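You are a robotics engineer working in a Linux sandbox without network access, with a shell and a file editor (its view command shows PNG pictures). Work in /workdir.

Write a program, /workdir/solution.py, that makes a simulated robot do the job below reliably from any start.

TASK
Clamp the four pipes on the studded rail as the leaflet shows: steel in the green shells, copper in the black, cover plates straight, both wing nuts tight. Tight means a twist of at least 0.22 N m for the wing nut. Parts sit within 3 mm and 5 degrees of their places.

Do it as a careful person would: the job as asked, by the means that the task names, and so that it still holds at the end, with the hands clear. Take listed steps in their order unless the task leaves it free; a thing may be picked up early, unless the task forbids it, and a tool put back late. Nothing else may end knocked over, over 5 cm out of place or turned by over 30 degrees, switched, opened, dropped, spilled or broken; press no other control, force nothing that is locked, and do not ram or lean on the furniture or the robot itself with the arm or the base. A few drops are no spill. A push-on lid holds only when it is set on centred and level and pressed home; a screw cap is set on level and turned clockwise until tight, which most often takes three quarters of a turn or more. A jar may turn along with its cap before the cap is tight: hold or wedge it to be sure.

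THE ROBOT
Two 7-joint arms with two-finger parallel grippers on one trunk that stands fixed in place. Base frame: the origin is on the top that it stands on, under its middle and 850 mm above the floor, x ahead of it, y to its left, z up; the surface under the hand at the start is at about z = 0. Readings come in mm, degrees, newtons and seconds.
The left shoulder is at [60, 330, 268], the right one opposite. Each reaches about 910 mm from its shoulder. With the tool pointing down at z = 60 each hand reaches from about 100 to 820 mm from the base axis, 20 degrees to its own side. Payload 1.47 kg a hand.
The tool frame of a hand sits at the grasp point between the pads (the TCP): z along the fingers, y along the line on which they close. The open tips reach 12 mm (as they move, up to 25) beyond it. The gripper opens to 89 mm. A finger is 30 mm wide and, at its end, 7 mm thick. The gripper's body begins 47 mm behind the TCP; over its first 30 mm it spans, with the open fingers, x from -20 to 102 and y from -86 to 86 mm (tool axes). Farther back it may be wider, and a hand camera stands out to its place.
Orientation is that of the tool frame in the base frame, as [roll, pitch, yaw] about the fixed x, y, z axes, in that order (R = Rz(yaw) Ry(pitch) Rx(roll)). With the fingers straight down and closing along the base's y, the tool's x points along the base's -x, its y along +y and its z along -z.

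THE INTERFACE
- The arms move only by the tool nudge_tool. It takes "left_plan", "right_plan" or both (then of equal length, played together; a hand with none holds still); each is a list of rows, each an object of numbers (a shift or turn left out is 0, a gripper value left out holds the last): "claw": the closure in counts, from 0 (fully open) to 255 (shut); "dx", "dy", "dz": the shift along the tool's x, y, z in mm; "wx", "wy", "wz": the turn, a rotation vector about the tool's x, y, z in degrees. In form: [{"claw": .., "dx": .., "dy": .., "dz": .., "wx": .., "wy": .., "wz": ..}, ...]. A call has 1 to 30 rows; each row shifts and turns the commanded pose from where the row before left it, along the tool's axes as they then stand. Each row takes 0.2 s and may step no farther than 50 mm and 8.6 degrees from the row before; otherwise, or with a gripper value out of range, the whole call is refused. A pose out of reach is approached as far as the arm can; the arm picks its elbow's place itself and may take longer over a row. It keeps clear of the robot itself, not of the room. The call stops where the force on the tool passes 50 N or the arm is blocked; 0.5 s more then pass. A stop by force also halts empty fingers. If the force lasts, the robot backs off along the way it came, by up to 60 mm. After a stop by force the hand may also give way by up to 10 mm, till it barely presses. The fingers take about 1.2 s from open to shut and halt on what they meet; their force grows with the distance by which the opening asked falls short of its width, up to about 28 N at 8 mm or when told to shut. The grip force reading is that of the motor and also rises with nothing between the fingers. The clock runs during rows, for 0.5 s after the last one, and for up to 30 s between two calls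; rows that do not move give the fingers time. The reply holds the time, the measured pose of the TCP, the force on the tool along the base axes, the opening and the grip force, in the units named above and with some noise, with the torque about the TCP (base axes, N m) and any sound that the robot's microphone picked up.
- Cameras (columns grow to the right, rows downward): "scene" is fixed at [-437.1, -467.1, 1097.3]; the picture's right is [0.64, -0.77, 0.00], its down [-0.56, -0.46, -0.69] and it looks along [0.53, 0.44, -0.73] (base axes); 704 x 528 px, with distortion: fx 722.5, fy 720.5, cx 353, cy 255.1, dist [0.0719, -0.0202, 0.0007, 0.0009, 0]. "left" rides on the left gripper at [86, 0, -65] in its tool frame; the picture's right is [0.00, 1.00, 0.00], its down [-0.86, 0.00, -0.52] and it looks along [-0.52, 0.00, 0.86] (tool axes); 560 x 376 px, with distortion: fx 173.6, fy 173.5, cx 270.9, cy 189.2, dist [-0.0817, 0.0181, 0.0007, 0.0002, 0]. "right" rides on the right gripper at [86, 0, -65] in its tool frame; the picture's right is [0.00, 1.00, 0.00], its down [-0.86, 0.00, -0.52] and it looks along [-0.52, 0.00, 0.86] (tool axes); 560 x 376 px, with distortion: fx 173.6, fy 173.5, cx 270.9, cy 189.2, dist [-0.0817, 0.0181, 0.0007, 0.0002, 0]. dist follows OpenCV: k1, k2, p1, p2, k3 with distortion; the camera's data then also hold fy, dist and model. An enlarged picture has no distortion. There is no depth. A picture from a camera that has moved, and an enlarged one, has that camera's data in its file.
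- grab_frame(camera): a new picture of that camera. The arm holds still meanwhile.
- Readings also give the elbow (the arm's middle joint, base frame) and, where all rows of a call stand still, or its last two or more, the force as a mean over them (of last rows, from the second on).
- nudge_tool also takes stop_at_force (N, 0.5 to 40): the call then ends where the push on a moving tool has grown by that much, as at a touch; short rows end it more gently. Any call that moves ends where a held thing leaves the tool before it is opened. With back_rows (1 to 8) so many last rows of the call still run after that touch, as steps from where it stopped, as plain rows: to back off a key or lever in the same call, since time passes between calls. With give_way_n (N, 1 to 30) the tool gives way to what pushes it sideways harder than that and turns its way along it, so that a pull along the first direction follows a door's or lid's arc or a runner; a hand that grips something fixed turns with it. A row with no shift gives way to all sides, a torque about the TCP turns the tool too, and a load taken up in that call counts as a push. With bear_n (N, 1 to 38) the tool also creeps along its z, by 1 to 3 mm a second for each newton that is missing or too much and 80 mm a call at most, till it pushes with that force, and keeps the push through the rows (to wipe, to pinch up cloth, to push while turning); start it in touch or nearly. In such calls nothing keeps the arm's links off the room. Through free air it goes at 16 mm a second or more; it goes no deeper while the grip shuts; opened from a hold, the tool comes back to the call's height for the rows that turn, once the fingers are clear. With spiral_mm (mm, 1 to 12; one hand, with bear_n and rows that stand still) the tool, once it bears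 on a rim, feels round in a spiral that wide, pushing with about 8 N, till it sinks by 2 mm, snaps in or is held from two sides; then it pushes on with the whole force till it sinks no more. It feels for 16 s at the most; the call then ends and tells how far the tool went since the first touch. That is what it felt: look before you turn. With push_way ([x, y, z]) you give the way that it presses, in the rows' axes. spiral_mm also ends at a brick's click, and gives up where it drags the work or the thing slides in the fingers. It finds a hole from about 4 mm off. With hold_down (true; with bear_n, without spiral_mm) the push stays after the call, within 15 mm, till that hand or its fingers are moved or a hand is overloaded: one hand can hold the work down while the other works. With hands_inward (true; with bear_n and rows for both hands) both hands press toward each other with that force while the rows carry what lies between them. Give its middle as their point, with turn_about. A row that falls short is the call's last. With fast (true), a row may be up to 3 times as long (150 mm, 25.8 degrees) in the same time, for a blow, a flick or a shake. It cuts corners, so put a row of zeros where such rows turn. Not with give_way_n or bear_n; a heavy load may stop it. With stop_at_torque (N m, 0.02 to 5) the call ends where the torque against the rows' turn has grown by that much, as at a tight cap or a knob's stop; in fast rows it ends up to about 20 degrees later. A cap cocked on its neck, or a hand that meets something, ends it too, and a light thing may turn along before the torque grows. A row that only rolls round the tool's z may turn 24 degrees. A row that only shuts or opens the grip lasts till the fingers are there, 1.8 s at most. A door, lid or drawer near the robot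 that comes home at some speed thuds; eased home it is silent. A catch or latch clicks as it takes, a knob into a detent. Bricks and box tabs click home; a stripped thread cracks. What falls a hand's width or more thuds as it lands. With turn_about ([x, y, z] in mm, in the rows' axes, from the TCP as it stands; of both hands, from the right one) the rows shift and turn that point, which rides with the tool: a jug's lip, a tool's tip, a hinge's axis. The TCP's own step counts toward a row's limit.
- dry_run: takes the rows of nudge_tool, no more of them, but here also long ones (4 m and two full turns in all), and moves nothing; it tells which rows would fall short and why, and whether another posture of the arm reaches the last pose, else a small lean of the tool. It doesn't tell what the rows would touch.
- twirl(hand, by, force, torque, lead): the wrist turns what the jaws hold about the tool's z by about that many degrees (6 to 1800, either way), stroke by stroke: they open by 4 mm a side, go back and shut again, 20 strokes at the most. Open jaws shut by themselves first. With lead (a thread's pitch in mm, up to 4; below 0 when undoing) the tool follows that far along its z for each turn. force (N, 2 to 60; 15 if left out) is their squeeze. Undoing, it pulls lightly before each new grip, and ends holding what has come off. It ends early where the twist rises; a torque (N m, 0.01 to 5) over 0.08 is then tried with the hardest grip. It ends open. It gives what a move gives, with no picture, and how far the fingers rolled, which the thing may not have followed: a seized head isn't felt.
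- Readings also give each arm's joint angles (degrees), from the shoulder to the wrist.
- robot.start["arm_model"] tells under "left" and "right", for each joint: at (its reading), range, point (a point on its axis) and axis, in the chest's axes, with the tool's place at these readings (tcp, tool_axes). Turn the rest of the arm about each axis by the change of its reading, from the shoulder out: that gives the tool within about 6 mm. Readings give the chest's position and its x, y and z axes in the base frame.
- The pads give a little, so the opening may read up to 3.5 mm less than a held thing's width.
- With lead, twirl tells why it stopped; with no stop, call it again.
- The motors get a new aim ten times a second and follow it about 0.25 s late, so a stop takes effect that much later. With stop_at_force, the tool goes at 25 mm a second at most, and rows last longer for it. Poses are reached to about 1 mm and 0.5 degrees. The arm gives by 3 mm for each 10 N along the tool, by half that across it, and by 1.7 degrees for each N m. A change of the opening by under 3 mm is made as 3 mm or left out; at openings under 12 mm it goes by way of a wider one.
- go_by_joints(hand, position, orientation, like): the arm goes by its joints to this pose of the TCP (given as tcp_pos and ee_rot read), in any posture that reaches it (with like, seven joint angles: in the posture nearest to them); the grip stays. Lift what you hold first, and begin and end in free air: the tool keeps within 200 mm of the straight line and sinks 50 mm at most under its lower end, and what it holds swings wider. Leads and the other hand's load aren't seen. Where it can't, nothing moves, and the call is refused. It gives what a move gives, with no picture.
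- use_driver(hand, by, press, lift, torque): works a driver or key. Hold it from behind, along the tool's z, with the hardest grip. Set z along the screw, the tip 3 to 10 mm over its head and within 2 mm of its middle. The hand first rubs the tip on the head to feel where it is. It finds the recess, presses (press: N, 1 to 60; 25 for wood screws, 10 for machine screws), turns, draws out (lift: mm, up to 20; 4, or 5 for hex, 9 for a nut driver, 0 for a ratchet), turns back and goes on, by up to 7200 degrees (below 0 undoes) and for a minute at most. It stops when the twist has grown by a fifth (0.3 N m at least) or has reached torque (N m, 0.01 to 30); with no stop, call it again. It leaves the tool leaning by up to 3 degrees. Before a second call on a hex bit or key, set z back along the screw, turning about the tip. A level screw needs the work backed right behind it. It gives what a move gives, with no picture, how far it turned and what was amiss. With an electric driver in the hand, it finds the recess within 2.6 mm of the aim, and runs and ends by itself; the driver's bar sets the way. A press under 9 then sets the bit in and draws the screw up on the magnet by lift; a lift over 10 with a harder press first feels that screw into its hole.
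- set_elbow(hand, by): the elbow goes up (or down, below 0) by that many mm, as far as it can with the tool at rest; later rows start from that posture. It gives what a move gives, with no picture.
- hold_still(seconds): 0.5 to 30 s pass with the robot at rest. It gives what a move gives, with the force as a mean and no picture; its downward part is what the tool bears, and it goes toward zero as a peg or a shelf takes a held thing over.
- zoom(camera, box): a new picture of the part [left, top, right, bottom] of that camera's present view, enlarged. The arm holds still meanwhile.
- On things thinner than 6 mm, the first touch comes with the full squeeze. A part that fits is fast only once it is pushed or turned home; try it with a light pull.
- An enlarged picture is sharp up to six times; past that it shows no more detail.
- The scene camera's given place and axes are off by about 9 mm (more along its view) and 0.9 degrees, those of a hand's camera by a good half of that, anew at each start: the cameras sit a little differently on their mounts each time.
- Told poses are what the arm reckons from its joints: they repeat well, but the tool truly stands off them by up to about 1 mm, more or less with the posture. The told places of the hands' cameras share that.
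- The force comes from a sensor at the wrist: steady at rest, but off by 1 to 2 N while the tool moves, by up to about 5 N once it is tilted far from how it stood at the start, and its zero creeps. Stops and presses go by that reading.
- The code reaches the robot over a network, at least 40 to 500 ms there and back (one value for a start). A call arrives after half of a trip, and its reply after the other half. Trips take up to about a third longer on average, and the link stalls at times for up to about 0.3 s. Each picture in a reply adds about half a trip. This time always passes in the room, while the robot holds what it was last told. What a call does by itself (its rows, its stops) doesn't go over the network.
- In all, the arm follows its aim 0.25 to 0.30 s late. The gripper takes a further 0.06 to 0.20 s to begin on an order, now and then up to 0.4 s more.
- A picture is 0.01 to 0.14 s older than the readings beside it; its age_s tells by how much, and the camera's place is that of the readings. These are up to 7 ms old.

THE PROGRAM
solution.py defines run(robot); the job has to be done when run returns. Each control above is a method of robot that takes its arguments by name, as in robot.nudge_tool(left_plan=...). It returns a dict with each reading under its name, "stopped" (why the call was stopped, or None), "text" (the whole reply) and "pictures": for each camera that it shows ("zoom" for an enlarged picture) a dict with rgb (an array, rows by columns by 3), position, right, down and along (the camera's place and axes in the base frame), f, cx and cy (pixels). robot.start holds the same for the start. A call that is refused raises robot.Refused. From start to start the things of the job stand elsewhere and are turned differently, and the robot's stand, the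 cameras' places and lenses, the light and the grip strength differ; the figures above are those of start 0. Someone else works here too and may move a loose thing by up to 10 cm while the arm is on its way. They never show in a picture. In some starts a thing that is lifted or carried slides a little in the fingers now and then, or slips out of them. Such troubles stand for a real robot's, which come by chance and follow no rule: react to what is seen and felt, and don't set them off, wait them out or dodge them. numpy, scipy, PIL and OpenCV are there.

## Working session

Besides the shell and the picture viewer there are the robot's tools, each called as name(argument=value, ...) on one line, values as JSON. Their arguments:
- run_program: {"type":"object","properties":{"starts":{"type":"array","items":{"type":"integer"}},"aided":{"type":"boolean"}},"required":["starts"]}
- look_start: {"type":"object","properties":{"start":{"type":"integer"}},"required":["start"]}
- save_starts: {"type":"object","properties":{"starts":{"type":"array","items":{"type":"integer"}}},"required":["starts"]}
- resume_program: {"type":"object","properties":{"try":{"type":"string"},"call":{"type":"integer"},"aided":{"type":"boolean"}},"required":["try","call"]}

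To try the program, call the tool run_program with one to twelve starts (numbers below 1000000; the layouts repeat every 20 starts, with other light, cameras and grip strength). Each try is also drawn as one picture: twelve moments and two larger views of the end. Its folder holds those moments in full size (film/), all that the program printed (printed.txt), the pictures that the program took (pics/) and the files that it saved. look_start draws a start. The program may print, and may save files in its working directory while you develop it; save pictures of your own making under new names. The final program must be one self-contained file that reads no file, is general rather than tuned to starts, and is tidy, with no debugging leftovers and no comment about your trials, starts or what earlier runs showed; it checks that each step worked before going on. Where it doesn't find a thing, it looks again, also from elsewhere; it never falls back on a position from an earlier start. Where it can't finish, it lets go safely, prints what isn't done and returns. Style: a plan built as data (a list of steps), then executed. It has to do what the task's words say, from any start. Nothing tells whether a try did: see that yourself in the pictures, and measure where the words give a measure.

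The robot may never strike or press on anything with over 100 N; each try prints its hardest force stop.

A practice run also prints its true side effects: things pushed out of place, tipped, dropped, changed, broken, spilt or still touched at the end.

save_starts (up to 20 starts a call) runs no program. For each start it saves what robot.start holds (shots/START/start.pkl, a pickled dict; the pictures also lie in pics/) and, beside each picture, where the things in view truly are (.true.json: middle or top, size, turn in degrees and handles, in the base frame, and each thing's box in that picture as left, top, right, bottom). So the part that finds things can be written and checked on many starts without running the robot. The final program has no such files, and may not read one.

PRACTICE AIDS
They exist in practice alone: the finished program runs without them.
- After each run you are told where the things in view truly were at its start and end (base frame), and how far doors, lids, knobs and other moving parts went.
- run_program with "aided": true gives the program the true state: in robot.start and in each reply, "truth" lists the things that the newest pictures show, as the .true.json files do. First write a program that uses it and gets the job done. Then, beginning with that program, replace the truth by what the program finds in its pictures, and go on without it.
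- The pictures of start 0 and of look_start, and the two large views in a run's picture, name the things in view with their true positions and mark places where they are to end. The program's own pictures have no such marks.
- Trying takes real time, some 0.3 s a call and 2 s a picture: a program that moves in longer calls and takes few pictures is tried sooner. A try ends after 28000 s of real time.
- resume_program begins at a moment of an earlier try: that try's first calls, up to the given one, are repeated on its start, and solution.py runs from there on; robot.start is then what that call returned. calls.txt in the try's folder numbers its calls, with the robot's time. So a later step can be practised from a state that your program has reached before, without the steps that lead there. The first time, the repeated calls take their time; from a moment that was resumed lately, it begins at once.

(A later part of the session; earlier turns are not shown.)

```bash
cd /workdir; cat > solution.py <<'EOF'
import numpy as np
from PIL import Image
def run(robot):
    def z(name, cam, box):
        r = robot.zoom(camera=cam, box=box)
        print(name, r['text'])
        p = r['pictures']['zoom']
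        print({k:(v if k!='rgb' else v.shape) for k,v in p.items()})
        Image.fromarray(p['rgb']).save(name+'.png')
    z('leaf_all','scene',[250,0,550,290])
    z('leaf_a','scene',[280,0,410,100])
    z('leaf_b','scene',[385,35,515,135])
    z('leaf_c','scene',[265,70,395,170])
    z('leaf_d','scene',[365,105,495,205])
    z('leaf_e','scene',[250,120,380,220])
    z('leaf_f','scene',[360,170,490,270])
    z('rail','scene',[230,160,400,330])
    z('parts','scene',[390,240,630,430])
    z('pipes','scene',[140,110,290,230])
EOF
python3 - <<'EOF'
import json,glob
for s in range(20):
    seen={}
    for c in ['scene','left','right']:
        d=json.load(open(f'/workdir/shots/{s}/pics/000_{c}.true.json'))
        for t in d['things']:
            seen[(t['name'],tuple(t['centre']))]=t
    print('start',s,len(seen))
    for k in sorted(seen):
        t=seen[k]
        print('   ',t['name'][:12].ljust(12),t['centre'],t['yaw'],t['tilt'],t['foot_top_z'],t['size'], {a:b for a,b in t.items() if a not in ('name','centre','yaw','tilt','foot_top_z','size','box')})
EOF
```

```text
start 0 16
    black clamp  [118.0, 175.0, 16.0] -87.0 15 [0.0, 32.0] [30.0, 68.0, 14.0] {}
    black clamp  [291.0, -140.0, 19.0] -90.0 180 [12.0, 27.0] [30.0, 68.0, 14.0] {}
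    black clamp  [291.0, -70.0, 19.0] -90.0 180 [12.0, 27.0] [30.0, 68.0, 14.0] {}
    black clamp  [291.0, 0.0, 19.0] -90.0 0 [12.0, 27.0] [30.0, 68.0, 14.0] {}
    copper pipe  [290.0, 604.0, 29.0] 0.0 0 [20.0, 38.0] [220.0, 18.0, 18.0] {}
    copper pipe  [290.0, 654.0, 29.0] 0.0 0 [20.0, 38.0] [220.0, 18.0, 18.0] {}
    cover plate  [390.0, -80.0, 24.0] -90.0 0 [21.0, 26.0] [30.0, 66.0, 5.0] {}
    cover plate  [390.0, -15.0, 24.0] -90.0 0 [21.0, 26.0] [30.0, 66.0, 5.0] {}
    green clamp  [106.0, 45.0, 9.0] -2.0 0 [0.0, 18.0] [30.0, 82.0, 18.0] {}
    green clamp  [190.0, -140.0, 21.0] -90.0 180 [12.0, 30.0] [30.0, 82.0, 18.0] {}
    green clamp  [190.0, -70.0, 21.0] -90.0 180 [12.0, 30.0] [30.0, 82.0, 18.0] {}
    green clamp  [257.0, 82.0, 21.0] 23.0 0 [12.0, 30.0] [30.0, 82.0, 18.0] {}
    steel pipe   [290.0, 495.0, 32.0] 0.0 0 [20.0, 45.0] [220.0, 25.0, 25.0] {}
    steel pipe   [290.0, 551.0, 32.0] 0.0 0 [20.0, 45.0] [220.0, 25.0, 25.0] {}
    wing nut     [427.0, -185.0, 10.0] 98.0 87 [-6.0, 26.0] [41.0, 16.0, 21.0] {}
    wing nut     [503.0, -72.0, 20.0] 8.0 90 [12.0, 28.0] [41.0, 16.0, 21.0] {}
start 1 16
    black clamp  [291.0, -240.0, 19.0] -90.0 180 [12.0, 27.0] [30.0, 68.0, 14.0] {}
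    black clamp  [291.0, -170.0, 19.0] -90.0 180 [12.0, 27.0] [30.0, 68.0, 14.0] {}
    black clamp  [291.0, -30.0, 19.0] -90.0 0 [12.0, 27.0] [30.0, 68.0, 14.0] {}
    black clamp  [312.0, -95.0, 19.0] -17.0 0 [12.0, 27.0] [30.0, 68.0, 14.0] {}
    copper pipe  [290.0, 504.0, 29.0] 0.0 0 [20.0, 38.0] [220.0, 18.0, 18.0] {}
    copper pipe  [290.0, 554.0, 29.0] 0.0 0 [20.0, 38.0] [220.0, 18.0, 18.0] {}
    cover plate  [390.0, -180.0, 24.0] -90.0 0 [21.0, 26.0] [30.0, 66.0, 5.0] {}
    cover plate  [390.0, -115.0, 24.0] -90.0 0 [21.0, 26.0] [30.0, 66.0, 5.0] {}
    green clamp  [117.0, 170.0, 18.0] -42.0 14 [0.0, 36.0] [30.0, 82.0, 18.0] {}
    green clamp  [190.0, -240.0, 21.0] -90.0 180 [12.0, 30.0] [30.0, 82.0, 18.0] {}
    green clamp  [190.0, -170.0, 21.0] -90.0 180 [12.0, 30.0] [30.0, 82.0, 18.0] {}
    green clamp  [190.0, -100.0, 21.0] -90.0 0 [12.0, 30.0] [30.0, 82.0, 18.0] {}
    steel pipe   [290.0, 395.0, 32.0] 0.0 0 [20.0, 45.0] [220.0, 25.0, 25.0] {}
    steel pipe   [290.0, 451.0, 32.0] 0.0 0 [20.0, 45.0] [220.0, 25.0, 25.0] {}
    wing nut     [368.0, -286.0, 9.0] -138.0 80 [-8.0, 26.0] [41.0, 16.0, 21.0] {}
    wing nut     [485.0, -136.0, 20.0] 23.0 90 [12.0, 28.0] [41.0, 16.0, 21.0] {}
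start 2 16
    black clamp  [114.0, 64.0, 15.0] -92.0 14 [0.0, 31.0] [30.0, 68.0, 14.0] {}
    black clamp  [143.0, 120.0, 19.0] -93.0 0 [12.0, 27.0] [30.0, 68.0, 14.0] {}
    black clamp  [291.0, -140.0, 19.0] -90.0 180 [12.0, 27.0] [30.0, 68.0, 14.0] {}
    black clamp  [291.0, -70.0, 19.0] -90.0 180 [12.0, 27.0] [30.0, 68.0, 14.0] {}
    copper pipe  [290.0, 604.0, 29.0] 0.0 0 [20.0, 38.0] [220.0, 18.0, 18.0] {}
    copper pipe  [290.0, 654.0, 29.0] 0.0 0 [20.0, 38.0] [220.0, 18.0, 18.0] {}
    cover plate  [390.0, -80.0, 24.0] -90.0 0 [21.0, 26.0] [30.0, 66.0, 5.0] {}
    cover plate  [390.0, -15.0, 24.0] -90.0 0 [21.0, 26.0] [30.0, 66.0, 5.0] {}
    green clamp  [109.0, 222.0, 17.0] -91.0 11 [0.0, 34.0] [30.0, 82.0, 18.0] {}
    green clamp  [190.0, -140.0, 21.0] -90.0 180 [12.0, 30.0] [30.0, 82.0, 18.0] {}
    green clamp  [190.0, -70.0, 21.0] -90.0 180 [12.0, 30.0] [30.0, 82.0, 18.0] {}
    green clamp  [244.0, 90.0, 21.0] -63.0 0 [12.0, 30.0] [30.0, 82.0, 18.0] {}
    steel pipe   [290.0, 495.0, 32.0] 0.0 0 [20.0, 45.0] [220.0, 25.0, 25.0] {}
    steel pipe   [290.0, 551.0, 32.0] 0.0 0 [20.0, 45.0] [220.0, 25.0, 25.0] {}
    wing nut     [465.0, -185.0, 10.0] 100.0 86 [-6.0, 26.0] [41.0, 16.0, 21.0] {}
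    wing nut     [488.0, -51.0, 20.0] 3.0 90 [6.0, 34.0] [41.0, 16.0, 21.0] {}
start 3 16
    black clamp  [291.0, -240.0, 19.0] -90.0 180 [12.0, 27.0] [30.0, 68.0, 14.0] {}
    black clamp  [291.0, -170.0, 19.0] -90.0 180 [12.0, 27.0] [30.0, 68.0, 14.0] {}
    black clamp  [291.0, -30.0, 19.0] -90.0 0 [12.0, 27.0] [30.0, 68.0, 14.0] {}
    black clamp  [486.0, -118.0, 19.0] -13.0 0 [12.0, 27.0] [30.0, 68.0, 14.0] {}
    copper pipe  [290.0, 504.0, 29.0] 0.0 0 [20.0, 38.0] [220.0, 18.0, 18.0] {}
    copper pipe  [290.0, 554.0, 29.0] 0.0 0 [20.0, 38.0] [220.0, 18.0, 18.0] {}
    cover plate  [390.0, -180.0, 24.0] -90.0 0 [21.0, 26.0] [30.0, 66.0, 5.0] {}
    cover plate  [390.0, -115.0, 24.0] -90.0 0 [21.0, 26.0] [30.0, 66.0, 5.0] {}
    green clamp  [121.0, -103.0, 19.0] 110.0 14 [0.0, 38.0] [30.0, 82.0, 18.0] {}
    green clamp  [121.0, 176.0, 19.0] -118.0 14 [0.0, 38.0] [30.0, 82.0, 18.0] {}
    green clamp  [190.0, -240.0, 21.0] -90.0 180 [12.0, 30.0] [30.0, 82.0, 18.0] {}
    green clamp  [190.0, -170.0, 21.0] -90.0 180 [12.0, 30.0] [30.0, 82.0, 18.0] {}
    steel pipe   [290.0, 395.0, 32.0] 0.0 0 [20.0, 45.0] [220.0, 25.0, 25.0] {}
    steel pipe   [290.0, 451.0, 32.0] 0.0 0 [20.0, 45.0] [220.0, 25.0, 25.0] {}
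    wing nut     [404.0, -288.0, 9.0] 146.0 83 [-7.0, 25.0] [41.0, 16.0, 21.0] {}
    wing nut     [496.0, -265.0, 20.0] 60.0 90 [12.0, 28.0] [41.0, 16.0, 21.0] {}
start 4 16
    black clamp  [291.0, -240.0, 19.0] -90.0 180 [12.0, 27.0] [30.0, 68.0, 14.0] {}
    black clamp  [291.0, -170.0, 19.0] -90.0 180 [12.0, 27.0] [30.0, 68.0, 14.0] {}
    black clamp  [291.0, -100.0, 19.0] -90.0 0 [12.0, 27.0] [30.0, 68.0, 14.0] {}
    black clamp  [292.0, -8.0, 19.0] -168.0 0 [12.0, 27.0] [30.0, 68.0, 14.0] {}
    copper pipe  [290.0, 504.0, 29.0] 0.0 0 [20.0, 38.0] [220.0, 18.0, 18.0] {}
    copper pipe  [290.0, 554.0, 29.0] 0.0 0 [20.0, 38.0] [220.0, 18.0, 18.0] {}
    cover plate  [390.0, -180.0, 24.0] -90.0 0 [21.0, 26.0] [30.0, 66.0, 5.0] {}
    cover plate  [390.0, -115.0, 24.0] -90.0 0 [21.0, 26.0] [30.0, 66.0, 5.0] {}
    green clamp  [106.0, 7.0, 9.0] -1.0 0 [0.0, 18.0] [30.0, 82.0, 18.0] {}
    green clamp  [190.0, -240.0, 21.0] -90.0 180 [12.0, 30.0] [30.0, 82.0, 18.0] {}
    green clamp  [190.0, -170.0, 21.0] -90.0 180 [12.0, 30.0] [30.0, 82.0, 18.0] {}
    green clamp  [204.0, -58.0, 21.0] -153.0 0 [12.0, 30.0] [30.0, 82.0, 18.0] {}
    steel pipe   [290.0, 395.0, 32.0] 0.0 0 [20.0, 45.0] [220.0, 25.0, 25.0] {}
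    steel pipe   [290.0, 451.0, 32.0] 0.0 0 [20.0, 45.0] [220.0, 25.0, 25.0] {}
    wing nut     [388.0, -230.0, 20.0] 17.0 90 [12.0, 28.0] [41.0, 16.0, 21.0] {}
    wing nut     [494.0, -271.0, 20.0] -20.0 90 [12.0, 28.0] [41.0, 16.0, 21.0] {}
start 5 16
    black clamp  [200.0, 17.0, 19.0] -13.0 0 [12.0, 27.0] [30.0, 68.0, 14.0] {}
    black clamp  [312.0, -63.0, 19.0] -159.0 0 [12.0, 27.0] [30.0, 68.0, 14.0] {}
    black clamp  [341.0, -290.0, 19.0] -90.0 180 [12.0, 27.0] [30.0, 68.0, 14.0] {}
    black clamp  [341.0, -220.0, 19.0] -90.0 180 [12.0, 27.0] [30.0, 68.0, 14.0] {}
    copper pipe  [340.0, 454.0, 29.0] 0.0 0 [20.0, 38.0] [220.0, 18.0, 18.0] {}
    copper pipe  [340.0, 504.0, 29.0] 0.0 0 [20.0, 38.0] [220.0, 18.0, 18.0] {}
    cover plate  [440.0, -230.0, 24.0] -90.0 0 [21.0, 26.0] [30.0, 66.0, 5.0] {}
    cover plate  [440.0, -165.0, 24.0] -90.0 0 [21.0, 26.0] [30.0, 66.0, 5.0] {}
    green clamp  [175.0, 171.0, 20.0] -112.0 15 [0.0, 40.0] [30.0, 82.0, 18.0] {}
    green clamp  [240.0, -290.0, 21.0] -90.0 180 [12.0, 30.0] [30.0, 82.0, 18.0] {}
    green clamp  [240.0, -220.0, 21.0] -90.0 180 [12.0, 30.0] [30.0, 82.0, 18.0] {}
    green clamp  [240.0, -150.0, 21.0] -90.0 0 [12.0, 30.0] [30.0, 82.0, 18.0] {}
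    steel pipe   [340.0, 345.0, 32.0] 0.0 0 [20.0, 45.0] [220.0, 25.0, 25.0] {}
    steel pipe   [340.0, 401.0, 32.0] 0.0 0 [20.0, 45.0] [220.0, 25.0, 25.0] {}
    wing nut     [471.0, -289.0, 20.0] -175.0 90 [12.0, 28.0] [41.0, 16.0, 21.0] {}
    wing nut     [530.0, -139.0, 20.0] -33.0 90 [12.0, 28.0] [41.0, 16.0, 21.0] {}
start 6 16
    black clamp  [341.0, -190.0, 19.0] -90.0 180 [12.0, 27.0] [30.0, 68.0, 14.0] {}
    black clamp  [341.0, -120.0, 19.0] -90.0 180 [12.0, 27.0] [30.0, 68.0, 14.0] {}
    black clamp  [341.0, 20.0, 19.0] -90.0 0 [12.0, 27.0] [30.0, 68.0, 14.0] {}
    black clamp  [423.0, -233.0, 17.0] -55.0 19 [0.0, 34.0] [30.0, 68.0, 14.0] {}
    copper pipe  [340.0, 554.0, 29.0] 0.0 0 [20.0, 38.0] [220.0, 18.0, 18.0] {}
    copper pipe  [340.0, 604.0, 29.0] 0.0 0 [20.0, 38.0] [220.0, 18.0, 18.0] {}
    cover plate  [440.0, -130.0, 24.0] -90.0 0 [21.0, 26.0] [30.0, 66.0, 5.0] {}
    cover plate  [440.0, -65.0, 24.0] -90.0 0 [21.0, 26.0] [30.0, 66.0, 5.0] {}
    green clamp  [170.0, 237.0, 19.0] 108.0 13 [0.0, 38.0] [30.0, 82.0, 18.0] {}
    green clamp  [240.0, -190.0, 21.0] -90.0 180 [12.0, 30.0] [30.0, 82.0, 18.0] {}
    green clamp  [240.0, -120.0, 21.0] -90.0 180 [12.0, 30.0] [30.0, 82.0, 18.0] {}
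    green clamp  [258.0, 2.0, 21.0] 173.0 0 [12.0, 30.0] [30.0, 82.0, 18.0] {}
    steel pipe   [340.0, 445.0, 32.0] 0.0 0 [20.0, 45.0] [220.0, 25.0, 25.0] {}
    steel pipe   [340.0, 501.0, 32.0] 0.0 0 [20.0, 45.0] [220.0, 25.0, 25.0] {}
    wing nut     [541.0, -216.0, 20.0] -61.0 90 [6.0, 34.0] [41.0, 16.0, 21.0] {}
    wing nut     [552.0, -156.0, 20.0] 152.0 90 [6.0, 34.0] [41.0, 16.0, 21.0] {}
start 7 16
    black clamp  [171.0, 40.0, 17.0] -77.0 16 [0.0, 34.0] [30.0, 68.0, 14.0] {}
    black clamp  [341.0, -340.0, 19.0] -90.0 180 [12.0, 27.0] [30.0, 68.0, 14.0] {}
    black clamp  [341.0, -270.0, 19.0] -90.0 180 [12.0, 27.0] [30.0, 68.0, 14.0] {}
    black clamp  [546.0, -245.0, 19.0] 19.0 0 [12.0, 27.0] [30.0, 68.0, 14.0] {}
    copper pipe  [340.0, 404.0, 29.0] 0.0 0 [20.0, 38.0] [220.0, 18.0, 18.0] {}
    copper pipe  [340.0, 454.0, 29.0] 0.0 0 [20.0, 38.0] [220.0, 18.0, 18.0] {}
    cover plate  [440.0, -280.0, 24.0] -90.0 0 [21.0, 26.0] [30.0, 66.0, 5.0] {}
    cover plate  [440.0, -215.0, 24.0] -90.0 0 [21.0, 26.0] [30.0, 66.0, 5.0] {}
    green clamp  [169.0, -104.0, 18.0] -47.0 14 [0.0, 37.0] [30.0, 82.0, 18.0] {}
    green clamp  [240.0, -340.0, 21.0] -90.0 180 [12.0, 30.0] [30.0, 82.0, 18.0] {}
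    green clamp  [240.0, -270.0, 21.0] -90.0 180 [12.0, 30.0] [30.0, 82.0, 18.0] {}
    green clamp  [240.0, -200.0, 21.0] -90.0 0 [12.0, 30.0] [30.0, 82.0, 18.0] {}
    steel pipe   [340.0, 295.0, 32.0] 0.0 0 [20.0, 45.0] [220.0, 25.0, 25.0] {}
    steel pipe   [340.0, 351.0, 32.0] 0.0 0 [20.0, 45.0] [220.0, 25.0, 25.0] {}
    wing nut     [318.0, -214.0, 20.0] 49.0 90 [12.0, 28.0] [41.0, 16.0, 21.0] {}
    wing nut     [504.0, -176.0, 20.0] 178.0 90 [12.0, 28.0] [41.0, 16.0, 21.0] {}
start 8 16
    black clamp  [146.0, 86.0, 19.0] -103.0 0 [12.0, 27.0] [30.0, 68.0, 14.0] {}
    black clamp  [260.0, 75.0, 19.0] 77.0 0 [12.0, 27.0] [30.0, 68.0, 14.0] {}
    black clamp  [291.0, -140.0, 19.0] -90.0 180 [12.0, 27.0] [30.0, 68.0, 14.0] {}
    black clamp  [291.0, -70.0, 19.0] -90.0 180 [12.0, 27.0] [30.0, 68.0, 14.0] {}
    copper pipe  [290.0, 604.0, 29.0] 0.0 0 [20.0, 38.0] [220.0, 18.0, 18.0] {}
    copper pipe  [290.0, 654.0, 29.0] 0.0 0 [20.0, 38.0] [220.0, 18.0, 18.0] {}
    cover plate  [390.0, -80.0, 24.0] -90.0 0 [21.0, 26.0] [30.0, 66.0, 5.0] {}
    cover plate  [390.0, -15.0, 24.0] -90.0 0 [21.0, 26.0] [30.0, 66.0, 5.0] {}
    green clamp  [113.0, -157.0, 9.0] -179.0 0 [0.0, 18.0] [30.0, 82.0, 18.0] {}
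    green clamp  [190.0, -140.0, 21.0] -90.0 180 [12.0, 30.0] [30.0, 82.0, 18.0] {}
    green clamp  [190.0, -70.0, 21.0] -90.0 180 [12.0, 30.0] [30.0, 82.0, 18.0] {}
    green clamp  [190.0, 0.0, 21.0] -90.0 0 [12.0, 30.0] [30.0, 82.0, 18.0] {}
    steel pipe   [290.0, 495.0, 32.0] 0.0 0 [20.0, 45.0] [220.0, 25.0, 25.0] {}
    steel pipe   [290.0, 551.0, 32.0] 0.0 0 [20.0, 45.0] [220.0, 25.0, 25.0] {}
    wing nut     [285.0, -6.0, 20.0] -115.0 90 [12.0, 28.0] [41.0, 16.0, 21.0] {}
    wing nut     [475.0, -146.0, 20.0] -61.0 90 [12.0, 28.0] [41.0, 16.0, 21.0] {}
start 9 16
    black clamp  [319.0, -63.0, 19.0] -36.0 0 [12.0, 27.0] [30.0, 68.0, 14.0] {}
    black clamp  [341.0, -290.0, 19.0] -90.0 180 [12.0, 27.0] [30.0, 68.0, 14.0] {}
    black clamp  [341.0, -220.0, 19.0] -90.0 180 [12.0, 27.0] [30.0, 68.0, 14.0] {}
    black clamp  [522.0, -139.0, 19.0] 58.0 0 [12.0, 27.0] [30.0, 68.0, 14.0] {}
    copper pipe  [340.0, 454.0, 29.0] 0.0 0 [20.0, 38.0] [220.0, 18.0, 18.0] {}
    copper pipe  [340.0, 504.0, 29.0] 0.0 0 [20.0, 38.0] [220.0, 18.0, 18.0] {}
    cover plate  [440.0, -230.0, 24.0] -90.0 0 [21.0, 26.0] [30.0, 66.0, 5.0] {}
    cover plate  [440.0, -165.0, 24.0] -90.0 0 [21.0, 26.0] [30.0, 66.0, 5.0] {}
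    green clamp  [167.0, 2.0, 15.0] 0.0 29 [0.0, 30.0] [30.0, 82.0, 18.0] {}
    green clamp  [201.0, -125.0, 21.0] -70.0 0 [12.0, 30.0] [30.0, 82.0, 18.0] {}
    green clamp  [240.0, -290.0, 21.0] -90.0 180 [12.0, 30.0] [30.0, 82.0, 18.0] {}
    green clamp  [240.0, -220.0, 21.0] -90.0 180 [12.0, 30.0] [30.0, 82.0, 18.0] {}
    steel pipe   [340.0, 345.0, 32.0] 0.0 0 [20.0, 45.0] [220.0, 25.0, 25.0] {}
    steel pipe   [340.0, 401.0, 32.0] 0.0 0 [20.0, 45.0] [220.0, 25.0, 25.0] {}
    wing nut     [318.0, -145.0, 20.0] 18.0 90 [6.0, 34.0] [41.0, 16.0, 21.0] {}
    wing nut     [565.0, -232.0, 20.0] 88.0 90 [6.0, 34.0] [41.0, 16.0, 21.0] {}
start 10 16
    black clamp  [157.0, 182.0, 7.0] -177.0 0 [0.0, 15.0] [30.0, 68.0, 14.0] {}
    black clamp  [341.0, -240.0, 19.0] -90.0 180 [12.0, 27.0] [30.0, 68.0, 14.0] {}
    black clamp  [341.0, -170.0, 19.0] -90.0 180 [12.0, 27.0] [30.0, 68.0, 14.0] {}
    black clamp  [406.0, -256.0, 19.0] 180.0 0 [12.0, 27.0] [30.0, 68.0, 14.0] {}
    copper pipe  [340.0, 504.0, 29.0] 0.0 0 [20.0, 38.0] [220.0, 18.0, 18.0] {}
    copper pipe  [340.0, 554.0, 29.0] 0.0 0 [20.0, 38.0] [220.0, 18.0, 18.0] {}
    cover plate  [440.0, -180.0, 24.0] -90.0 0 [21.0, 26.0] [30.0, 66.0, 5.0] {}
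    cover plate  [440.0, -115.0, 24.0] -90.0 0 [21.0, 26.0] [30.0, 66.0, 5.0] {}
    green clamp  [183.0, 40.0, 21.0] 30.0 0 [12.0, 30.0] [30.0, 82.0, 18.0] {}
    green clamp  [228.0, -66.0, 21.0] -14.0 0 [12.0, 30.0] [30.0, 82.0, 18.0] {}
    green clamp  [240.0, -240.0, 21.0] -90.0 180 [12.0, 30.0] [30.0, 82.0, 18.0] {}
    green clamp  [240.0, -170.0, 21.0] -90.0 180 [12.0, 30.0] [30.0, 82.0, 18.0] {}
    steel pipe   [340.0, 395.0, 32.0] 0.0 0 [20.0, 45.0] [220.0, 25.0, 25.0] {}
    steel pipe   [340.0, 451.0, 32.0] 0.0 0 [20.0, 45.0] [220.0, 25.0, 25.0] {}
    wing nut     [262.0, -289.0, 8.0] 47.0 90 [-6.0, 22.0] [41.0, 16.0, 21.0] {}
    wing nut     [545.0, -204.0, 20.0] 143.0 90 [12.0, 28.0] [41.0, 16.0, 21.0] {}
start 11 16
    black clamp  [291.0, -240.0, 19.0] -90.0 180 [12.0, 27.0] [30.0, 68.0, 14.0] {}
    black clamp  [291.0, -170.0, 19.0] -90.0 180 [12.0, 27.0] [30.0, 68.0, 14.0] {}
    black clamp  [291.0, -30.0, 19.0] -90.0 0 [12.0, 27.0] [30.0, 68.0, 14.0] {}
    black clamp  [383.0, -270.0, 19.0] 16.0 0 [12.0, 27.0] [30.0, 68.0, 14.0] {}
    copper pipe  [290.0, 504.0, 29.0] 0.0 0 [20.0, 38.0] [220.0, 18.0, 18.0] {}
    copper pipe  [290.0, 554.0, 29.0] 0.0 0 [20.0, 38.0] [220.0, 18.0, 18.0] {}
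    cover plate  [390.0, -180.0, 24.0] -90.0 0 [21.0, 26.0] [30.0, 66.0, 5.0] {}
    cover plate  [390.0, -115.0, 24.0] -90.0 0 [21.0, 26.0] [30.0, 66.0, 5.0] {}
    green clamp  [135.0, 77.0, 21.0] 8.0 0 [12.0, 30.0] [30.0, 82.0, 18.0] {}
    green clamp  [146.0, -23.0, 21.0] 143.0 0 [12.0, 30.0] [30.0, 82.0, 18.0] {}
    green clamp  [190.0, -240.0, 21.0] -90.0 180 [12.0, 30.0] [30.0, 82.0, 18.0] {}
    green clamp  [190.0, -170.0, 21.0] -90.0 180 [12.0, 30.0] [30.0, 82.0, 18.0] {}
    steel pipe   [290.0, 395.0, 32.0] 0.0 0 [20.0, 45.0] [220.0, 25.0, 25.0] {}
    steel pipe   [290.0, 451.0, 32.0] 0.0 0 [20.0, 45.0] [220.0, 25.0, 25.0] {}
    wing nut     [115.0, -151.0, 8.0] -56.0 90 [0.0, 16.0] [41.0, 16.0, 21.0] {}
    wing nut     [480.0, -134.0, 20.0] -141.0 90 [12.0, 28.0] [41.0, 16.0, 21.0] {}
start 12 16
    black clamp  [236.0, -196.0, 19.0] -87.0 0 [12.0, 27.0] [30.0, 68.0, 14.0] {}
    black clamp  [341.0, -340.0, 19.0] -90.0 180 [12.0, 27.0] [30.0, 68.0, 14.0] {}
    black clamp  [341.0, -270.0, 19.0] -90.0 180 [12.0, 27.0] [30.0, 68.0, 14.0] {}
    black clamp  [505.0, -387.0, 16.0] -176.0 15 [0.0, 32.0] [30.0, 68.0, 14.0] {}
    copper pipe  [340.0, 404.0, 29.0] 0.0 0 [20.0, 38.0] [220.0, 18.0, 18.0] {}
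    copper pipe  [340.0, 454.0, 29.0] 0.0 0 [20.0, 38.0] [220.0, 18.0, 18.0] {}
    cover plate  [440.0, -280.0, 24.0] -90.0 0 [21.0, 26.0] [30.0, 66.0, 5.0] {}
    cover plate  [440.0, -215.0, 24.0] -90.0 0 [21.0, 26.0] [30.0, 66.0, 5.0] {}
    green clamp  [157.0, -230.0, 9.0] 177.0 0 [0.0, 18.0] [30.0, 82.0, 18.0] {}
    green clamp  [240.0, -340.0, 21.0] -90.0 180 [12.0, 30.0] [30.0, 82.0, 18.0] {}
    green clamp  [240.0, -270.0, 21.0] -90.0 180 [12.0, 30.0] [30.0, 82.0, 18.0] {}
    green clamp  [240.0, -130.0, 21.0] -90.0 0 [12.0, 30.0] [30.0, 82.0, 18.0] {}
    steel pipe   [340.0, 295.0, 32.0] 0.0 0 [20.0, 45.0] [220.0, 25.0, 25.0] {}
    steel pipe   [340.0, 351.0, 32.0] 0.0 0 [20.0, 45.0] [220.0, 25.0, 25.0] {}
    wing nut     [547.0, -236.0, 20.0] -99.0 90 [12.0, 28.0] [41.0, 16.0, 21.0] {}
    wing nut     [554.0, -318.0, 20.0] 116.0 90 [12.0, 28.0] [41.0, 16.0, 21.0] {}
start 13 16
    black clamp  [341.0, -290.0, 19.0] -90.0 180 [12.0, 27.0] [30.0, 68.0, 14.0] {}
    black clamp  [341.0, -220.0, 19.0] -90.0 180 [12.0, 27.0] [30.0, 68.0, 14.0] {}
    black clamp  [341.0, -80.0, 19.0] -90.0 0 [12.0, 27.0] [30.0, 68.0, 14.0] {}
    black clamp  [550.0, -154.0, 19.0] 11.0 0 [12.0, 27.0] [30.0, 68.0, 14.0] {}
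    copper pipe  [340.0, 454.0, 29.0] 0.0 0 [20.0, 38.0] [220.0, 18.0, 18.0] {}
    copper pipe  [340.0, 504.0, 29.0] 0.0 0 [20.0, 38.0] [220.0, 18.0, 18.0] {}
    cover plate  [440.0, -230.0, 24.0] -90.0 0 [21.0, 26.0] [30.0, 66.0, 5.0] {}
    cover plate  [440.0, -165.0, 24.0] -90.0 0 [21.0, 26.0] [30.0, 66.0, 5.0] {}
    green clamp  [240.0, -290.0, 21.0] -90.0 180 [12.0, 30.0] [30.0, 82.0, 18.0] {}
    green clamp  [240.0, -220.0, 21.0] -90.0 180 [12.0, 30.0] [30.0, 82.0, 18.0] {}
    green clamp  [240.0, -150.0, 21.0] -90.0 0 [12.0, 30.0] [30.0, 82.0, 18.0] {}
    green clamp  [278.0, -32.0, 21.0] 85.0 0 [12.0, 30.0] [30.0, 82.0, 18.0] {}
    steel pipe   [340.0, 345.0, 32.0] 0.0 0 [20.0, 45.0] [220.0, 25.0, 25.0] {}
    steel pipe   [340.0, 401.0, 32.0] 0.0 0 [20.0, 45.0] [220.0, 25.0, 25.0] {}
    wing nut     [471.0, -345.0, 7.0] 44.0 119 [-5.0, 19.0] [41.0, 16.0, 21.0] {}
    wing nut     [541.0, -294.0, 20.0] -117.0 90 [12.0, 28.0] [41.0, 16.0, 21.0] {}
start 14 16
    black clamp  [122.0, 219.0, 17.0] 148.0 19 [0.0, 34.0] [30.0, 68.0, 14.0] {}
    black clamp  [291.0, -140.0, 19.0] -90.0 180 [12.0, 27.0] [30.0, 68.0, 14.0] {}
    black clamp  [291.0, -70.0, 19.0] -90.0 180 [12.0, 27.0] [30.0, 68.0, 14.0] {}
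    black clamp  [291.0, 70.0, 19.0] -90.0 0 [12.0, 27.0] [30.0, 68.0, 14.0] {}
    copper pipe  [290.0, 604.0, 29.0] 0.0 0 [20.0, 38.0] [220.0, 18.0, 18.0] {}
    copper pipe  [290.0, 654.0, 29.0] 0.0 0 [20.0, 38.0] [220.0, 18.0, 18.0] {}
    cover plate  [390.0, -80.0, 24.0] -90.0 0 [21.0, 26.0] [30.0, 66.0, 5.0] {}
    cover plate  [390.0, -15.0, 24.0] -90.0 0 [21.0, 26.0] [30.0, 66.0, 5.0] {}
    green clamp  [114.0, 86.0, 9.0] 180.0 0 [0.0, 18.0] [30.0, 82.0, 18.0] {}
    green clamp  [190.0, -140.0, 21.0] -90.0 180 [12.0, 30.0] [30.0, 82.0, 18.0] {}
    green clamp  [190.0, -70.0, 21.0] -90.0 180 [12.0, 30.0] [30.0, 82.0, 18.0] {}
    green clamp  [202.0, 36.0, 21.0] -31.0 0 [12.0, 30.0] [30.0, 82.0, 18.0] {}
    steel pipe   [290.0, 495.0, 32.0] 0.0 0 [20.0, 45.0] [220.0, 25.0, 25.0] {}
    steel pipe   [290.0, 551.0, 32.0] 0.0 0 [20.0, 45.0] [220.0, 25.0, 25.0] {}
    wing nut     [283.0, -4.0, 20.0] 144.0 90 [6.0, 34.0] [41.0, 16.0, 21.0] {}
    wing nut     [482.0, -63.0, 20.0] -14.0 90 [6.0, 34.0] [41.0, 16.0, 21.0] {}
start 15 16
    black clamp  [174.0, 5.0, 18.0] -111.0 17 [0.0, 36.0] [30.0, 68.0, 14.0] {}
    black clamp  [306.0, -49.0, 19.0] 110.0 0 [12.0, 27.0] [30.0, 68.0, 14.0] {}
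    black clamp  [341.0, -290.0, 19.0] -90.0 180 [12.0, 27.0] [30.0, 68.0, 14.0] {}
    black clamp  [341.0, -220.0, 19.0] -90.0 180 [12.0, 27.0] [30.0, 68.0, 14.0] {}
    copper pipe  [340.0, 454.0, 29.0] 0.0 0 [20.0, 38.0] [220.0, 18.0, 18.0] {}
    copper pipe  [340.0, 504.0, 29.0] 0.0 0 [20.0, 38.0] [220.0, 18.0, 18.0] {}
    cover plate  [440.0, -230.0, 24.0] -90.0 0 [21.0, 26.0] [30.0, 66.0, 5.0] {}
    cover plate  [440.0, -165.0, 24.0] -90.0 0 [21.0, 26.0] [30.0, 66.0, 5.0] {}
    green clamp  [240.0, -290.0, 21.0] -90.0 180 [12.0, 30.0] [30.0, 82.0, 18.0] {}
    green clamp  [240.0, -220.0, 21.0] -90.0 180 [12.0, 30.0] [30.0, 82.0, 18.0] {}
    green clamp  [240.0, -150.0, 21.0] -90.0 0 [12.0, 30.0] [30.0, 82.0, 18.0] {}
    green clamp  [530.0, -190.0, 21.0] -155.0 0 [12.0, 30.0] [30.0, 82.0, 18.0] {}
    steel pipe   [340.0, 345.0, 32.0] 0.0 0 [20.0, 45.0] [220.0, 25.0, 25.0] {}
    steel pipe   [340.0, 401.0, 32.0] 0.0 0 [20.0, 45.0] [220.0, 25.0, 25.0] {}
    wing nut     [483.0, -336.0, 10.0] -92.0 89 [-6.0, 25.0] [41.0, 16.0, 21.0] {}
    wing nut     [526.0, -277.0, 20.0] 148.0 90 [12.0, 28.0] [41.0, 16.0, 21.0] {}
start 16 16
    black clamp  [291.0, -240.0, 19.0] -90.0 180 [12.0, 27.0] [30.0, 68.0, 14.0] {}
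    black clamp  [291.0, -170.0, 19.0] -90.0 180 [12.0, 27.0] [30.0, 68.0, 14.0] {}
    black clamp  [315.0, 115.0, 19.0] -1.0 0 [12.0, 27.0] [30.0, 68.0, 14.0] {}
    black clamp  [477.0, -226.0, 19.0] -37.0 0 [12.0, 27.0] [30.0, 68.0, 14.0] {}
    copper pipe  [290.0, 504.0, 29.0] 0.0 0 [20.0, 38.0] [220.0, 18.0, 18.0] {}
    copper pipe  [290.0, 554.0, 29.0] 0.0 0 [20.0, 38.0] [220.0, 18.0, 18.0] {}
    cover plate  [390.0, -180.0, 24.0] -90.0 0 [21.0, 26.0] [30.0, 66.0, 5.0] {}
    cover plate  [390.0, -115.0, 24.0] -90.0 0 [21.0, 26.0] [30.0, 66.0, 5.0] {}
    green clamp  [190.0, -240.0, 21.0] -90.0 180 [12.0, 30.0] [30.0, 82.0, 18.0] {}
    green clamp  [190.0, -170.0, 21.0] -90.0 180 [12.0, 30.0] [30.0, 82.0, 18.0] {}
    green clamp  [190.0, -100.0, 21.0] -90.0 0 [12.0, 30.0] [30.0, 82.0, 18.0] {}
    green clamp  [270.0, -13.0, 21.0] -40.0 0 [12.0, 30.0] [30.0, 82.0, 18.0] {}
    steel pipe   [290.0, 395.0, 32.0] 0.0 0 [20.0, 45.0] [220.0, 25.0, 25.0] {}
    steel pipe   [290.0, 451.0, 32.0] 0.0 0 [20.0, 45.0] [220.0, 25.0, 25.0] {}
    wing nut     [298.0, -282.0, 9.0] -166.0 79 [-8.0, 27.0] [41.0, 16.0, 21.0] {}
    wing nut     [517.0, -91.0, 20.0] -117.0 90 [12.0, 28.0] [41.0, 16.0, 21.0] {}
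start 17 16
    black clamp  [341.0, -240.0, 19.0] -90.0 180 [12.0, 27.0] [30.0, 68.0, 14.0] {}
    black clamp  [341.0, -170.0, 19.0] -90.0 180 [12.0, 27.0] [30.0, 68.0, 14.0] {}
    black clamp  [344.0, -48.0, 19.0] -102.0 0 [12.0, 27.0] [30.0, 68.0, 14.0] {}
    black clamp  [549.0, -265.0, 19.0] 103.0 0 [12.0, 27.0] [30.0, 68.0, 14.0] {}
    copper pipe  [340.0, 504.0, 29.0] 0.0 0 [20.0, 38.0] [220.0, 18.0, 18.0] {}
    copper pipe  [340.0, 554.0, 29.0] 0.0 0 [20.0, 38.0] [220.0, 18.0, 18.0] {}
    cover plate  [440.0, -180.0, 24.0] -90.0 0 [21.0, 26.0] [30.0, 66.0, 5.0] {}
    cover plate  [440.0, -115.0, 24.0] -90.0 0 [21.0, 26.0] [30.0, 66.0, 5.0] {}
    green clamp  [163.0, 77.0, 18.0] -88.0 12 [0.0, 35.0] [30.0, 82.0, 18.0] {}
    green clamp  [227.0, 7.0, 21.0] 76.0 0 [12.0, 30.0] [30.0, 82.0, 18.0] {}
    green clamp  [240.0, -240.0, 21.0] -90.0 180 [12.0, 30.0] [30.0, 82.0, 18.0] {}
    green clamp  [240.0, -170.0, 21.0] -90.0 180 [12.0, 30.0] [30.0, 82.0, 18.0] {}
    steel pipe   [340.0, 395.0, 32.0] 0.0 0 [20.0, 45.0] [220.0, 25.0, 25.0] {}
    steel pipe   [340.0, 451.0, 32.0] 0.0 0 [20.0, 45.0] [220.0, 25.0, 25.0] {}
    wing nut     [335.0, -5.0, 20.0] 179.0 90 [12.0, 28.0] [41.0, 16.0, 21.0] {}
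    wing nut     [374.0, -284.0, 9.0] -174.0 82 [-7.0, 26.0] [41.0, 16.0, 21.0] {}
start 18 16
    black clamp  [189.0, 138.0, 19.0] -26.0 0 [12.0, 27.0] [30.0, 68.0, 14.0] {}
    black clamp  [341.0, -290.0, 19.0] -90.0 180 [12.0, 27.0] [30.0, 68.0, 14.0] {}
    black clamp  [341.0, -220.0, 19.0] -90.0 180 [12.0, 27.0] [30.0, 68.0, 14.0] {}
    black clamp  [525.0, -334.0, 17.0] 171.0 16 [0.0, 34.0] [30.0, 68.0, 14.0] {}
    copper pipe  [340.0, 454.0, 29.0] 0.0 0 [20.0, 38.0] [220.0, 18.0, 18.0] {}
    copper pipe  [340.0, 504.0, 29.0] 0.0 0 [20.0, 38.0] [220.0, 18.0, 18.0] {}
    cover plate  [440.0, -230.0, 24.0] -90.0 0 [21.0, 26.0] [30.0, 66.0, 5.0] {}
    cover plate  [440.0, -165.0, 24.0] -90.0 0 [21.0, 26.0] [30.0, 66.0, 5.0] {}
    green clamp  [240.0, -290.0, 21.0] -90.0 180 [12.0, 30.0] [30.0, 82.0, 18.0] {}
    green clamp  [240.0, -220.0, 21.0] -90.0 180 [12.0, 30.0] [30.0, 82.0, 18.0] {}
    green clamp  [240.0, -150.0, 21.0] -90.0 0 [12.0, 30.0] [30.0, 82.0, 18.0] {}
    green clamp  [338.0, -60.0, 21.0] -139.0 0 [12.0, 30.0] [30.0, 82.0, 18.0] {}
    steel pipe   [340.0, 345.0, 32.0] 0.0 0 [20.0, 45.0] [220.0, 25.0, 25.0] {}
    steel pipe   [340.0, 401.0, 32.0] 0.0 0 [20.0, 45.0] [220.0, 25.0, 25.0] {}
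    wing nut     [410.0, -321.0, 20.0] -127.0 90 [12.0, 28.0] [41.0, 16.0, 21.0] {}
    wing nut     [533.0, -148.0, 20.0] 18.0 90 [12.0, 28.0] [41.0, 16.0, 21.0] {}
start 19 16
    black clamp  [149.0, 196.0, 19.0] -14.0 0 [12.0, 27.0] [30.0, 68.0, 14.0] {}
    black clamp  [291.0, -240.0, 19.0] -90.0 180 [12.0, 27.0] [30.0, 68.0, 14.0] {}
    black clamp  [291.0, -170.0, 19.0] -90.0 180 [12.0, 27.0] [30.0, 68.0, 14.0] {}
    black clamp  [491.0, -86.0, 19.0] 108.0 0 [12.0, 27.0] [30.0, 68.0, 14.0] {}
    copper pipe  [290.0, 504.0, 29.0] 0.0 0 [20.0, 38.0] [220.0, 18.0, 18.0] {}
    copper pipe  [290.0, 554.0, 29.0] 0.0 0 [20.0, 38.0] [220.0, 18.0, 18.0] {}
    cover plate  [390.0, -180.0, 24.0] -90.0 0 [21.0, 26.0] [30.0, 66.0, 5.0] {}
    cover plate  [390.0, -115.0, 24.0] -90.0 0 [21.0, 26.0] [30.0, 66.0, 5.0] {}
    green clamp  [132.0, 8.0, 21.0] -102.0 0 [12.0, 30.0] [30.0, 82.0, 18.0] {}
    green clamp  [147.0, -88.0, 21.0] 59.0 0 [12.0, 30.0] [30.0, 82.0, 18.0] {}
    green clamp  [190.0, -240.0, 21.0] -90.0 180 [12.0, 30.0] [30.0, 82.0, 18.0] {}
    green clamp  [190.0, -170.0, 21.0] -90.0 180 [12.0, 30.0] [30.0, 82.0, 18.0] {}
    steel pipe   [290.0, 395.0, 32.0] 0.0 0 [20.0, 45.0] [220.0, 25.0, 25.0] {}
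    steel pipe   [290.0, 451.0, 32.0] 0.0 0 [20.0, 45.0] [220.0, 25.0, 25.0] {}
    wing nut     [273.0, -101.0, 20.0] 52.0 90 [12.0, 28.0] [41.0, 16.0, 21.0] {}
    wing nut     [510.0, -157.0, 20.0] 82.0 90 [12.0, 28.0] [41.0, 16.0, 21.0] {}
```

run_program(starts=[1], aided=true)

```text
start 1: the program ran to its end; ended at 3 s after 10 calls; force stops 0; side effects: none; picture: runs/003_start1/film.png
truly, at the start (base frame, mm): green clamp shell middle [117.0, 170.0, 18.0], turned -42.0 degrees; green clamp shell middle [190.0, -100.0, 21.0], turned -90.0 degrees; green clamp shell middle [190.0, -170.0, 21.0], turned -90.0 degrees; green clamp shell middle [190.0, -240.0, 21.0], turned -90.0 degrees; steel pipe middle [290.0, 395.0, 32.0], turned 0.0 degrees; steel pipe middle [290.0, 451.0, 32.0], turned 0.0 degrees; black clamp shell middle [291.0, -30.0, 19.0], turned -90.0 degrees; black clamp shell middle [312.0, -95.0, 19.0], turned -17.0 degrees; black clamp shell middle [291.0, -170.0, 19.0], turned -90.0 degrees; black clamp shell middle [291.0, -240.0, 19.0], turned -90.0 degrees; copper pipe middle [290.0, 504.0, 29.0], turned 0.0 degrees; copper pipe middle [290.0, 554.0, 29.0], turned 0.0 degrees; cover plate middle [390.0, -115.0, 24.0], turned -90.0 degrees; cover plate middle [390.0, -180.0, 24.0], turned -90.0 degrees; wing nut middle [485.0, -136.0, 20.0], turned 23.0 degrees; wing nut middle [368.0, -286.0, 9.0], turned -138.0 degrees
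truly, at the end (base frame, mm): green clamp shell middle [117.0, 170.0, 18.0], turned -42.0 degrees; green clamp shell middle [190.0, -100.0, 21.0], turned -90.0 degrees; green clamp shell middle [190.0, -170.0, 21.0], turned -90.0 degrees; green clamp shell middle [190.0, -240.0, 21.0], turned -90.0 degrees; steel pipe middle [290.0, 395.0, 32.0], turned 0.0 degrees; steel pipe middle [290.0, 451.0, 32.0], turned 0.0 degrees; black clamp shell middle [291.0, -30.0, 19.0], turned -90.0 degrees; black clamp shell middle [312.0, -95.0, 19.0], turned -17.0 degrees; black clamp shell middle [291.0, -170.0, 19.0], turned -90.0 degrees; black clamp shell middle [291.0, -240.0, 19.0], turned -90.0 degrees; copper pipe middle [290.0, 504.0, 29.0], turned 0.0 degrees; copper pipe middle [290.0, 554.0, 29.0], turned 0.0 degrees; cover plate middle [390.0, -115.0, 24.0], turned -90.0 degrees; cover plate middle [390.0, -180.0, 24.0], turned -90.0 degrees; wing nut middle [485.0, -136.0, 20.0], turned 23.0 degrees; wing nut middle [368.0, -286.0, 9.0], turned -138.0 degrees
, 'rgb': (525, 704, 3)}
leaf_b 5.27 times; it has an f, cx and cy of its own
{'position': array([-346.1, -382.3,  820.3]), 'right': array([ 0.6154, -0.7882,  0.    ]), 'down': array([-0.5355, -0.418 , -0.7338]), 'along': array([ 0.5784,  0.4516, -0.6793]), 'f': 3651.1, 'cx': -155.9, 'cy': 1155.9, 'age_s': 0.025, 'rgb': (525, 704, 3)}
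leaf_c 5.27 times; it has an f, cx and cy of its own
{'position': array([-346.1, -382.3,  820.3]), 'right': array([ 0.6154, -0.7882,  0.    ]), 'down': array([-0.5355, -0.418 , -0.7338]), 'along': array([ 0.5784,  0.4516, -0.6793]), 'f': 3651.1, 'cx': 473.0, 'cy': 973.9, 'age_s': 0.027, 'rgb': (525, 704, 3)}
leaf_d 5.25 times; it has an f, cx and cy of its own
{'position': array([-346.1, -382.3,  820.3]), 'right': array([ 0.6154, -0.7882,  0.    ]), 'down': array([-0.5355, -0.418 , -0.7338]), 'along': array([ 0.5784,  0.4516, -0.6793]), 'f': 3635.8, 'cx': -50.8, 'cy': 787.7, 'age_s': 0.03, 'rgb': (525, 704, 3)}
leaf_e 5.25 times; it has an f, cx and cy of its own
{'position': array([-346.1, -382.3,  820.3]), 'right': array([ 0.6154, -0.7882,  0.    ]), 'down': array([-0.5355, -0.418 , -0.7338]), 'along': array([ 0.5784,  0.4516, -0.6793]), 'f': 3635.8, 'cx': 551.0, 'cy': 709.4, 'age_s': 0.032, 'rgb': (525, 704, 3)}
leaf_f 5.24 times; it has an f, cx and cy of its own
{'position': array([-346.1, -382.3,  820.3]), 'right': array([ 0.6154, -0.7882,  0.    ]), 'down': array([-0.5355, -0.418 , -0.7338]), 'along': array([ 0.5784,  0.4516, -0.6793]), 'f': 3626.8, 'cx': -24.0, 'cy': 446.5, 'age_s': 0.045, 'rgb': (525, 704, 3)}
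rail 3.08 times; it has an f, cx and cy of its own
{'position': array([-346.1, -382.3,  820.3]), 'right': array([ 0.6154, -0.7882,  0.    ]), 'down': array([-0.5355, -0.418 , -0.7338]), 'along': array([ 0.5784,  0.4516, -0.6793]), 'f': 2134.9, 'cx': 468.9, 'cy': 293.4, 'age_s': 0.024, 'rgb': (525, 704, 3)}
parts 2.77 times; it has an f, cx and cy of its own
{'position': array([-346.1, -382.3,  820.3]), 'right': array([ 0.6154, -0.7882,  0.    ]), 'down': array([-0.5355, -0.418 , -0.7338]), 'along': array([ 0.5784,  0.4516, -0.6793]), 'f': 1917.0, 'cx': -77.9, 'cy': 41.9, 'age_s': 0.026, 'rgb': (525, 704, 3)}
pipes 4.37 times; it has an f, cx and cy of its own
{'position': array([-346.1, -382.3,  820.3]), 'right': array([ 0.6154, -0.7882,  0.    ]), 'down': array([-0.5355, -0.418 , -0.7338]), 'along': array([ 0.5784,  0.4516, -0.6793]), 'f': 3029.4, 'cx': 952.5, 'cy': 634.5, 'age_s': 0.049, 'rgb': (525, 704, 3)}
```

```bash
cd /workdir; ls -R runs/003_start1; cat runs/003_start1/calls.txt
```

```text
runs/003_start1:
calls.txt
film
film.png
leaf_a.png
leaf_all.png
leaf_b.png
leaf_c.png
leaf_d.png
leaf_e.png
leaf_f.png
parts.png
pics
pipes.png
printed.txt
rail.png
solution.py

runs/003_start1/film:
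00_0s.png
01_0s.png
02_0s.png
03_0s.png
04_0s.png
05_0s.png
06_3s.png
07_3s.png
08_3s.png
09_3s.png
10_3s.png
11_3s.png

runs/003_start1/pics:
000_left.json
000_left.png
000_right.json
000_right.png
000_scene.json
000_scene.png
001_zoom.json
001_zoom.png
002_zoom.json
002_zoom.png
003_zoom.json
003_zoom.png
004_zoom.json
004_zoom.png
005_zoom.json
005_zoom.png
006_zoom.json
006_zoom.png
007_zoom.json
007_zoom.png
008_zoom.json
008_zoom.png
009_zoom.json
009_zoom.png
010_zoom.json
010_zoom.png
1 0.1 s zoom
2 0.3 s zoom
3 0.6 s zoom
4 0.8 s zoom
5 1.1 s zoom
6 1.4 s zoom
7 1.7 s zoom
8 1.9 s zoom
9 2.2 s zoom
10 2.5 s zoom
```

View /workdir/runs/003_start1/leaf_all.png

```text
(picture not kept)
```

View /workdir/runs/003_start1/leaf_a.png

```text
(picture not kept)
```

View /workdir/runs/003_start1/leaf_b.png

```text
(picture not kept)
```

View /workdir/runs/003_start1/leaf_c.png

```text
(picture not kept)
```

View /workdir/runs/003_start1/leaf_d.png

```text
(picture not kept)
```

View /workdir/runs/003_start1/leaf_e.png

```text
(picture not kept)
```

View /workdir/runs/003_start1/leaf_f.png

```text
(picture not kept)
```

View /workdir/runs/003_start1/rail.png

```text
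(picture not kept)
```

View /workdir/runs/003_start1/parts.png

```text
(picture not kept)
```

View /workdir/runs/003_start1/pipes.png

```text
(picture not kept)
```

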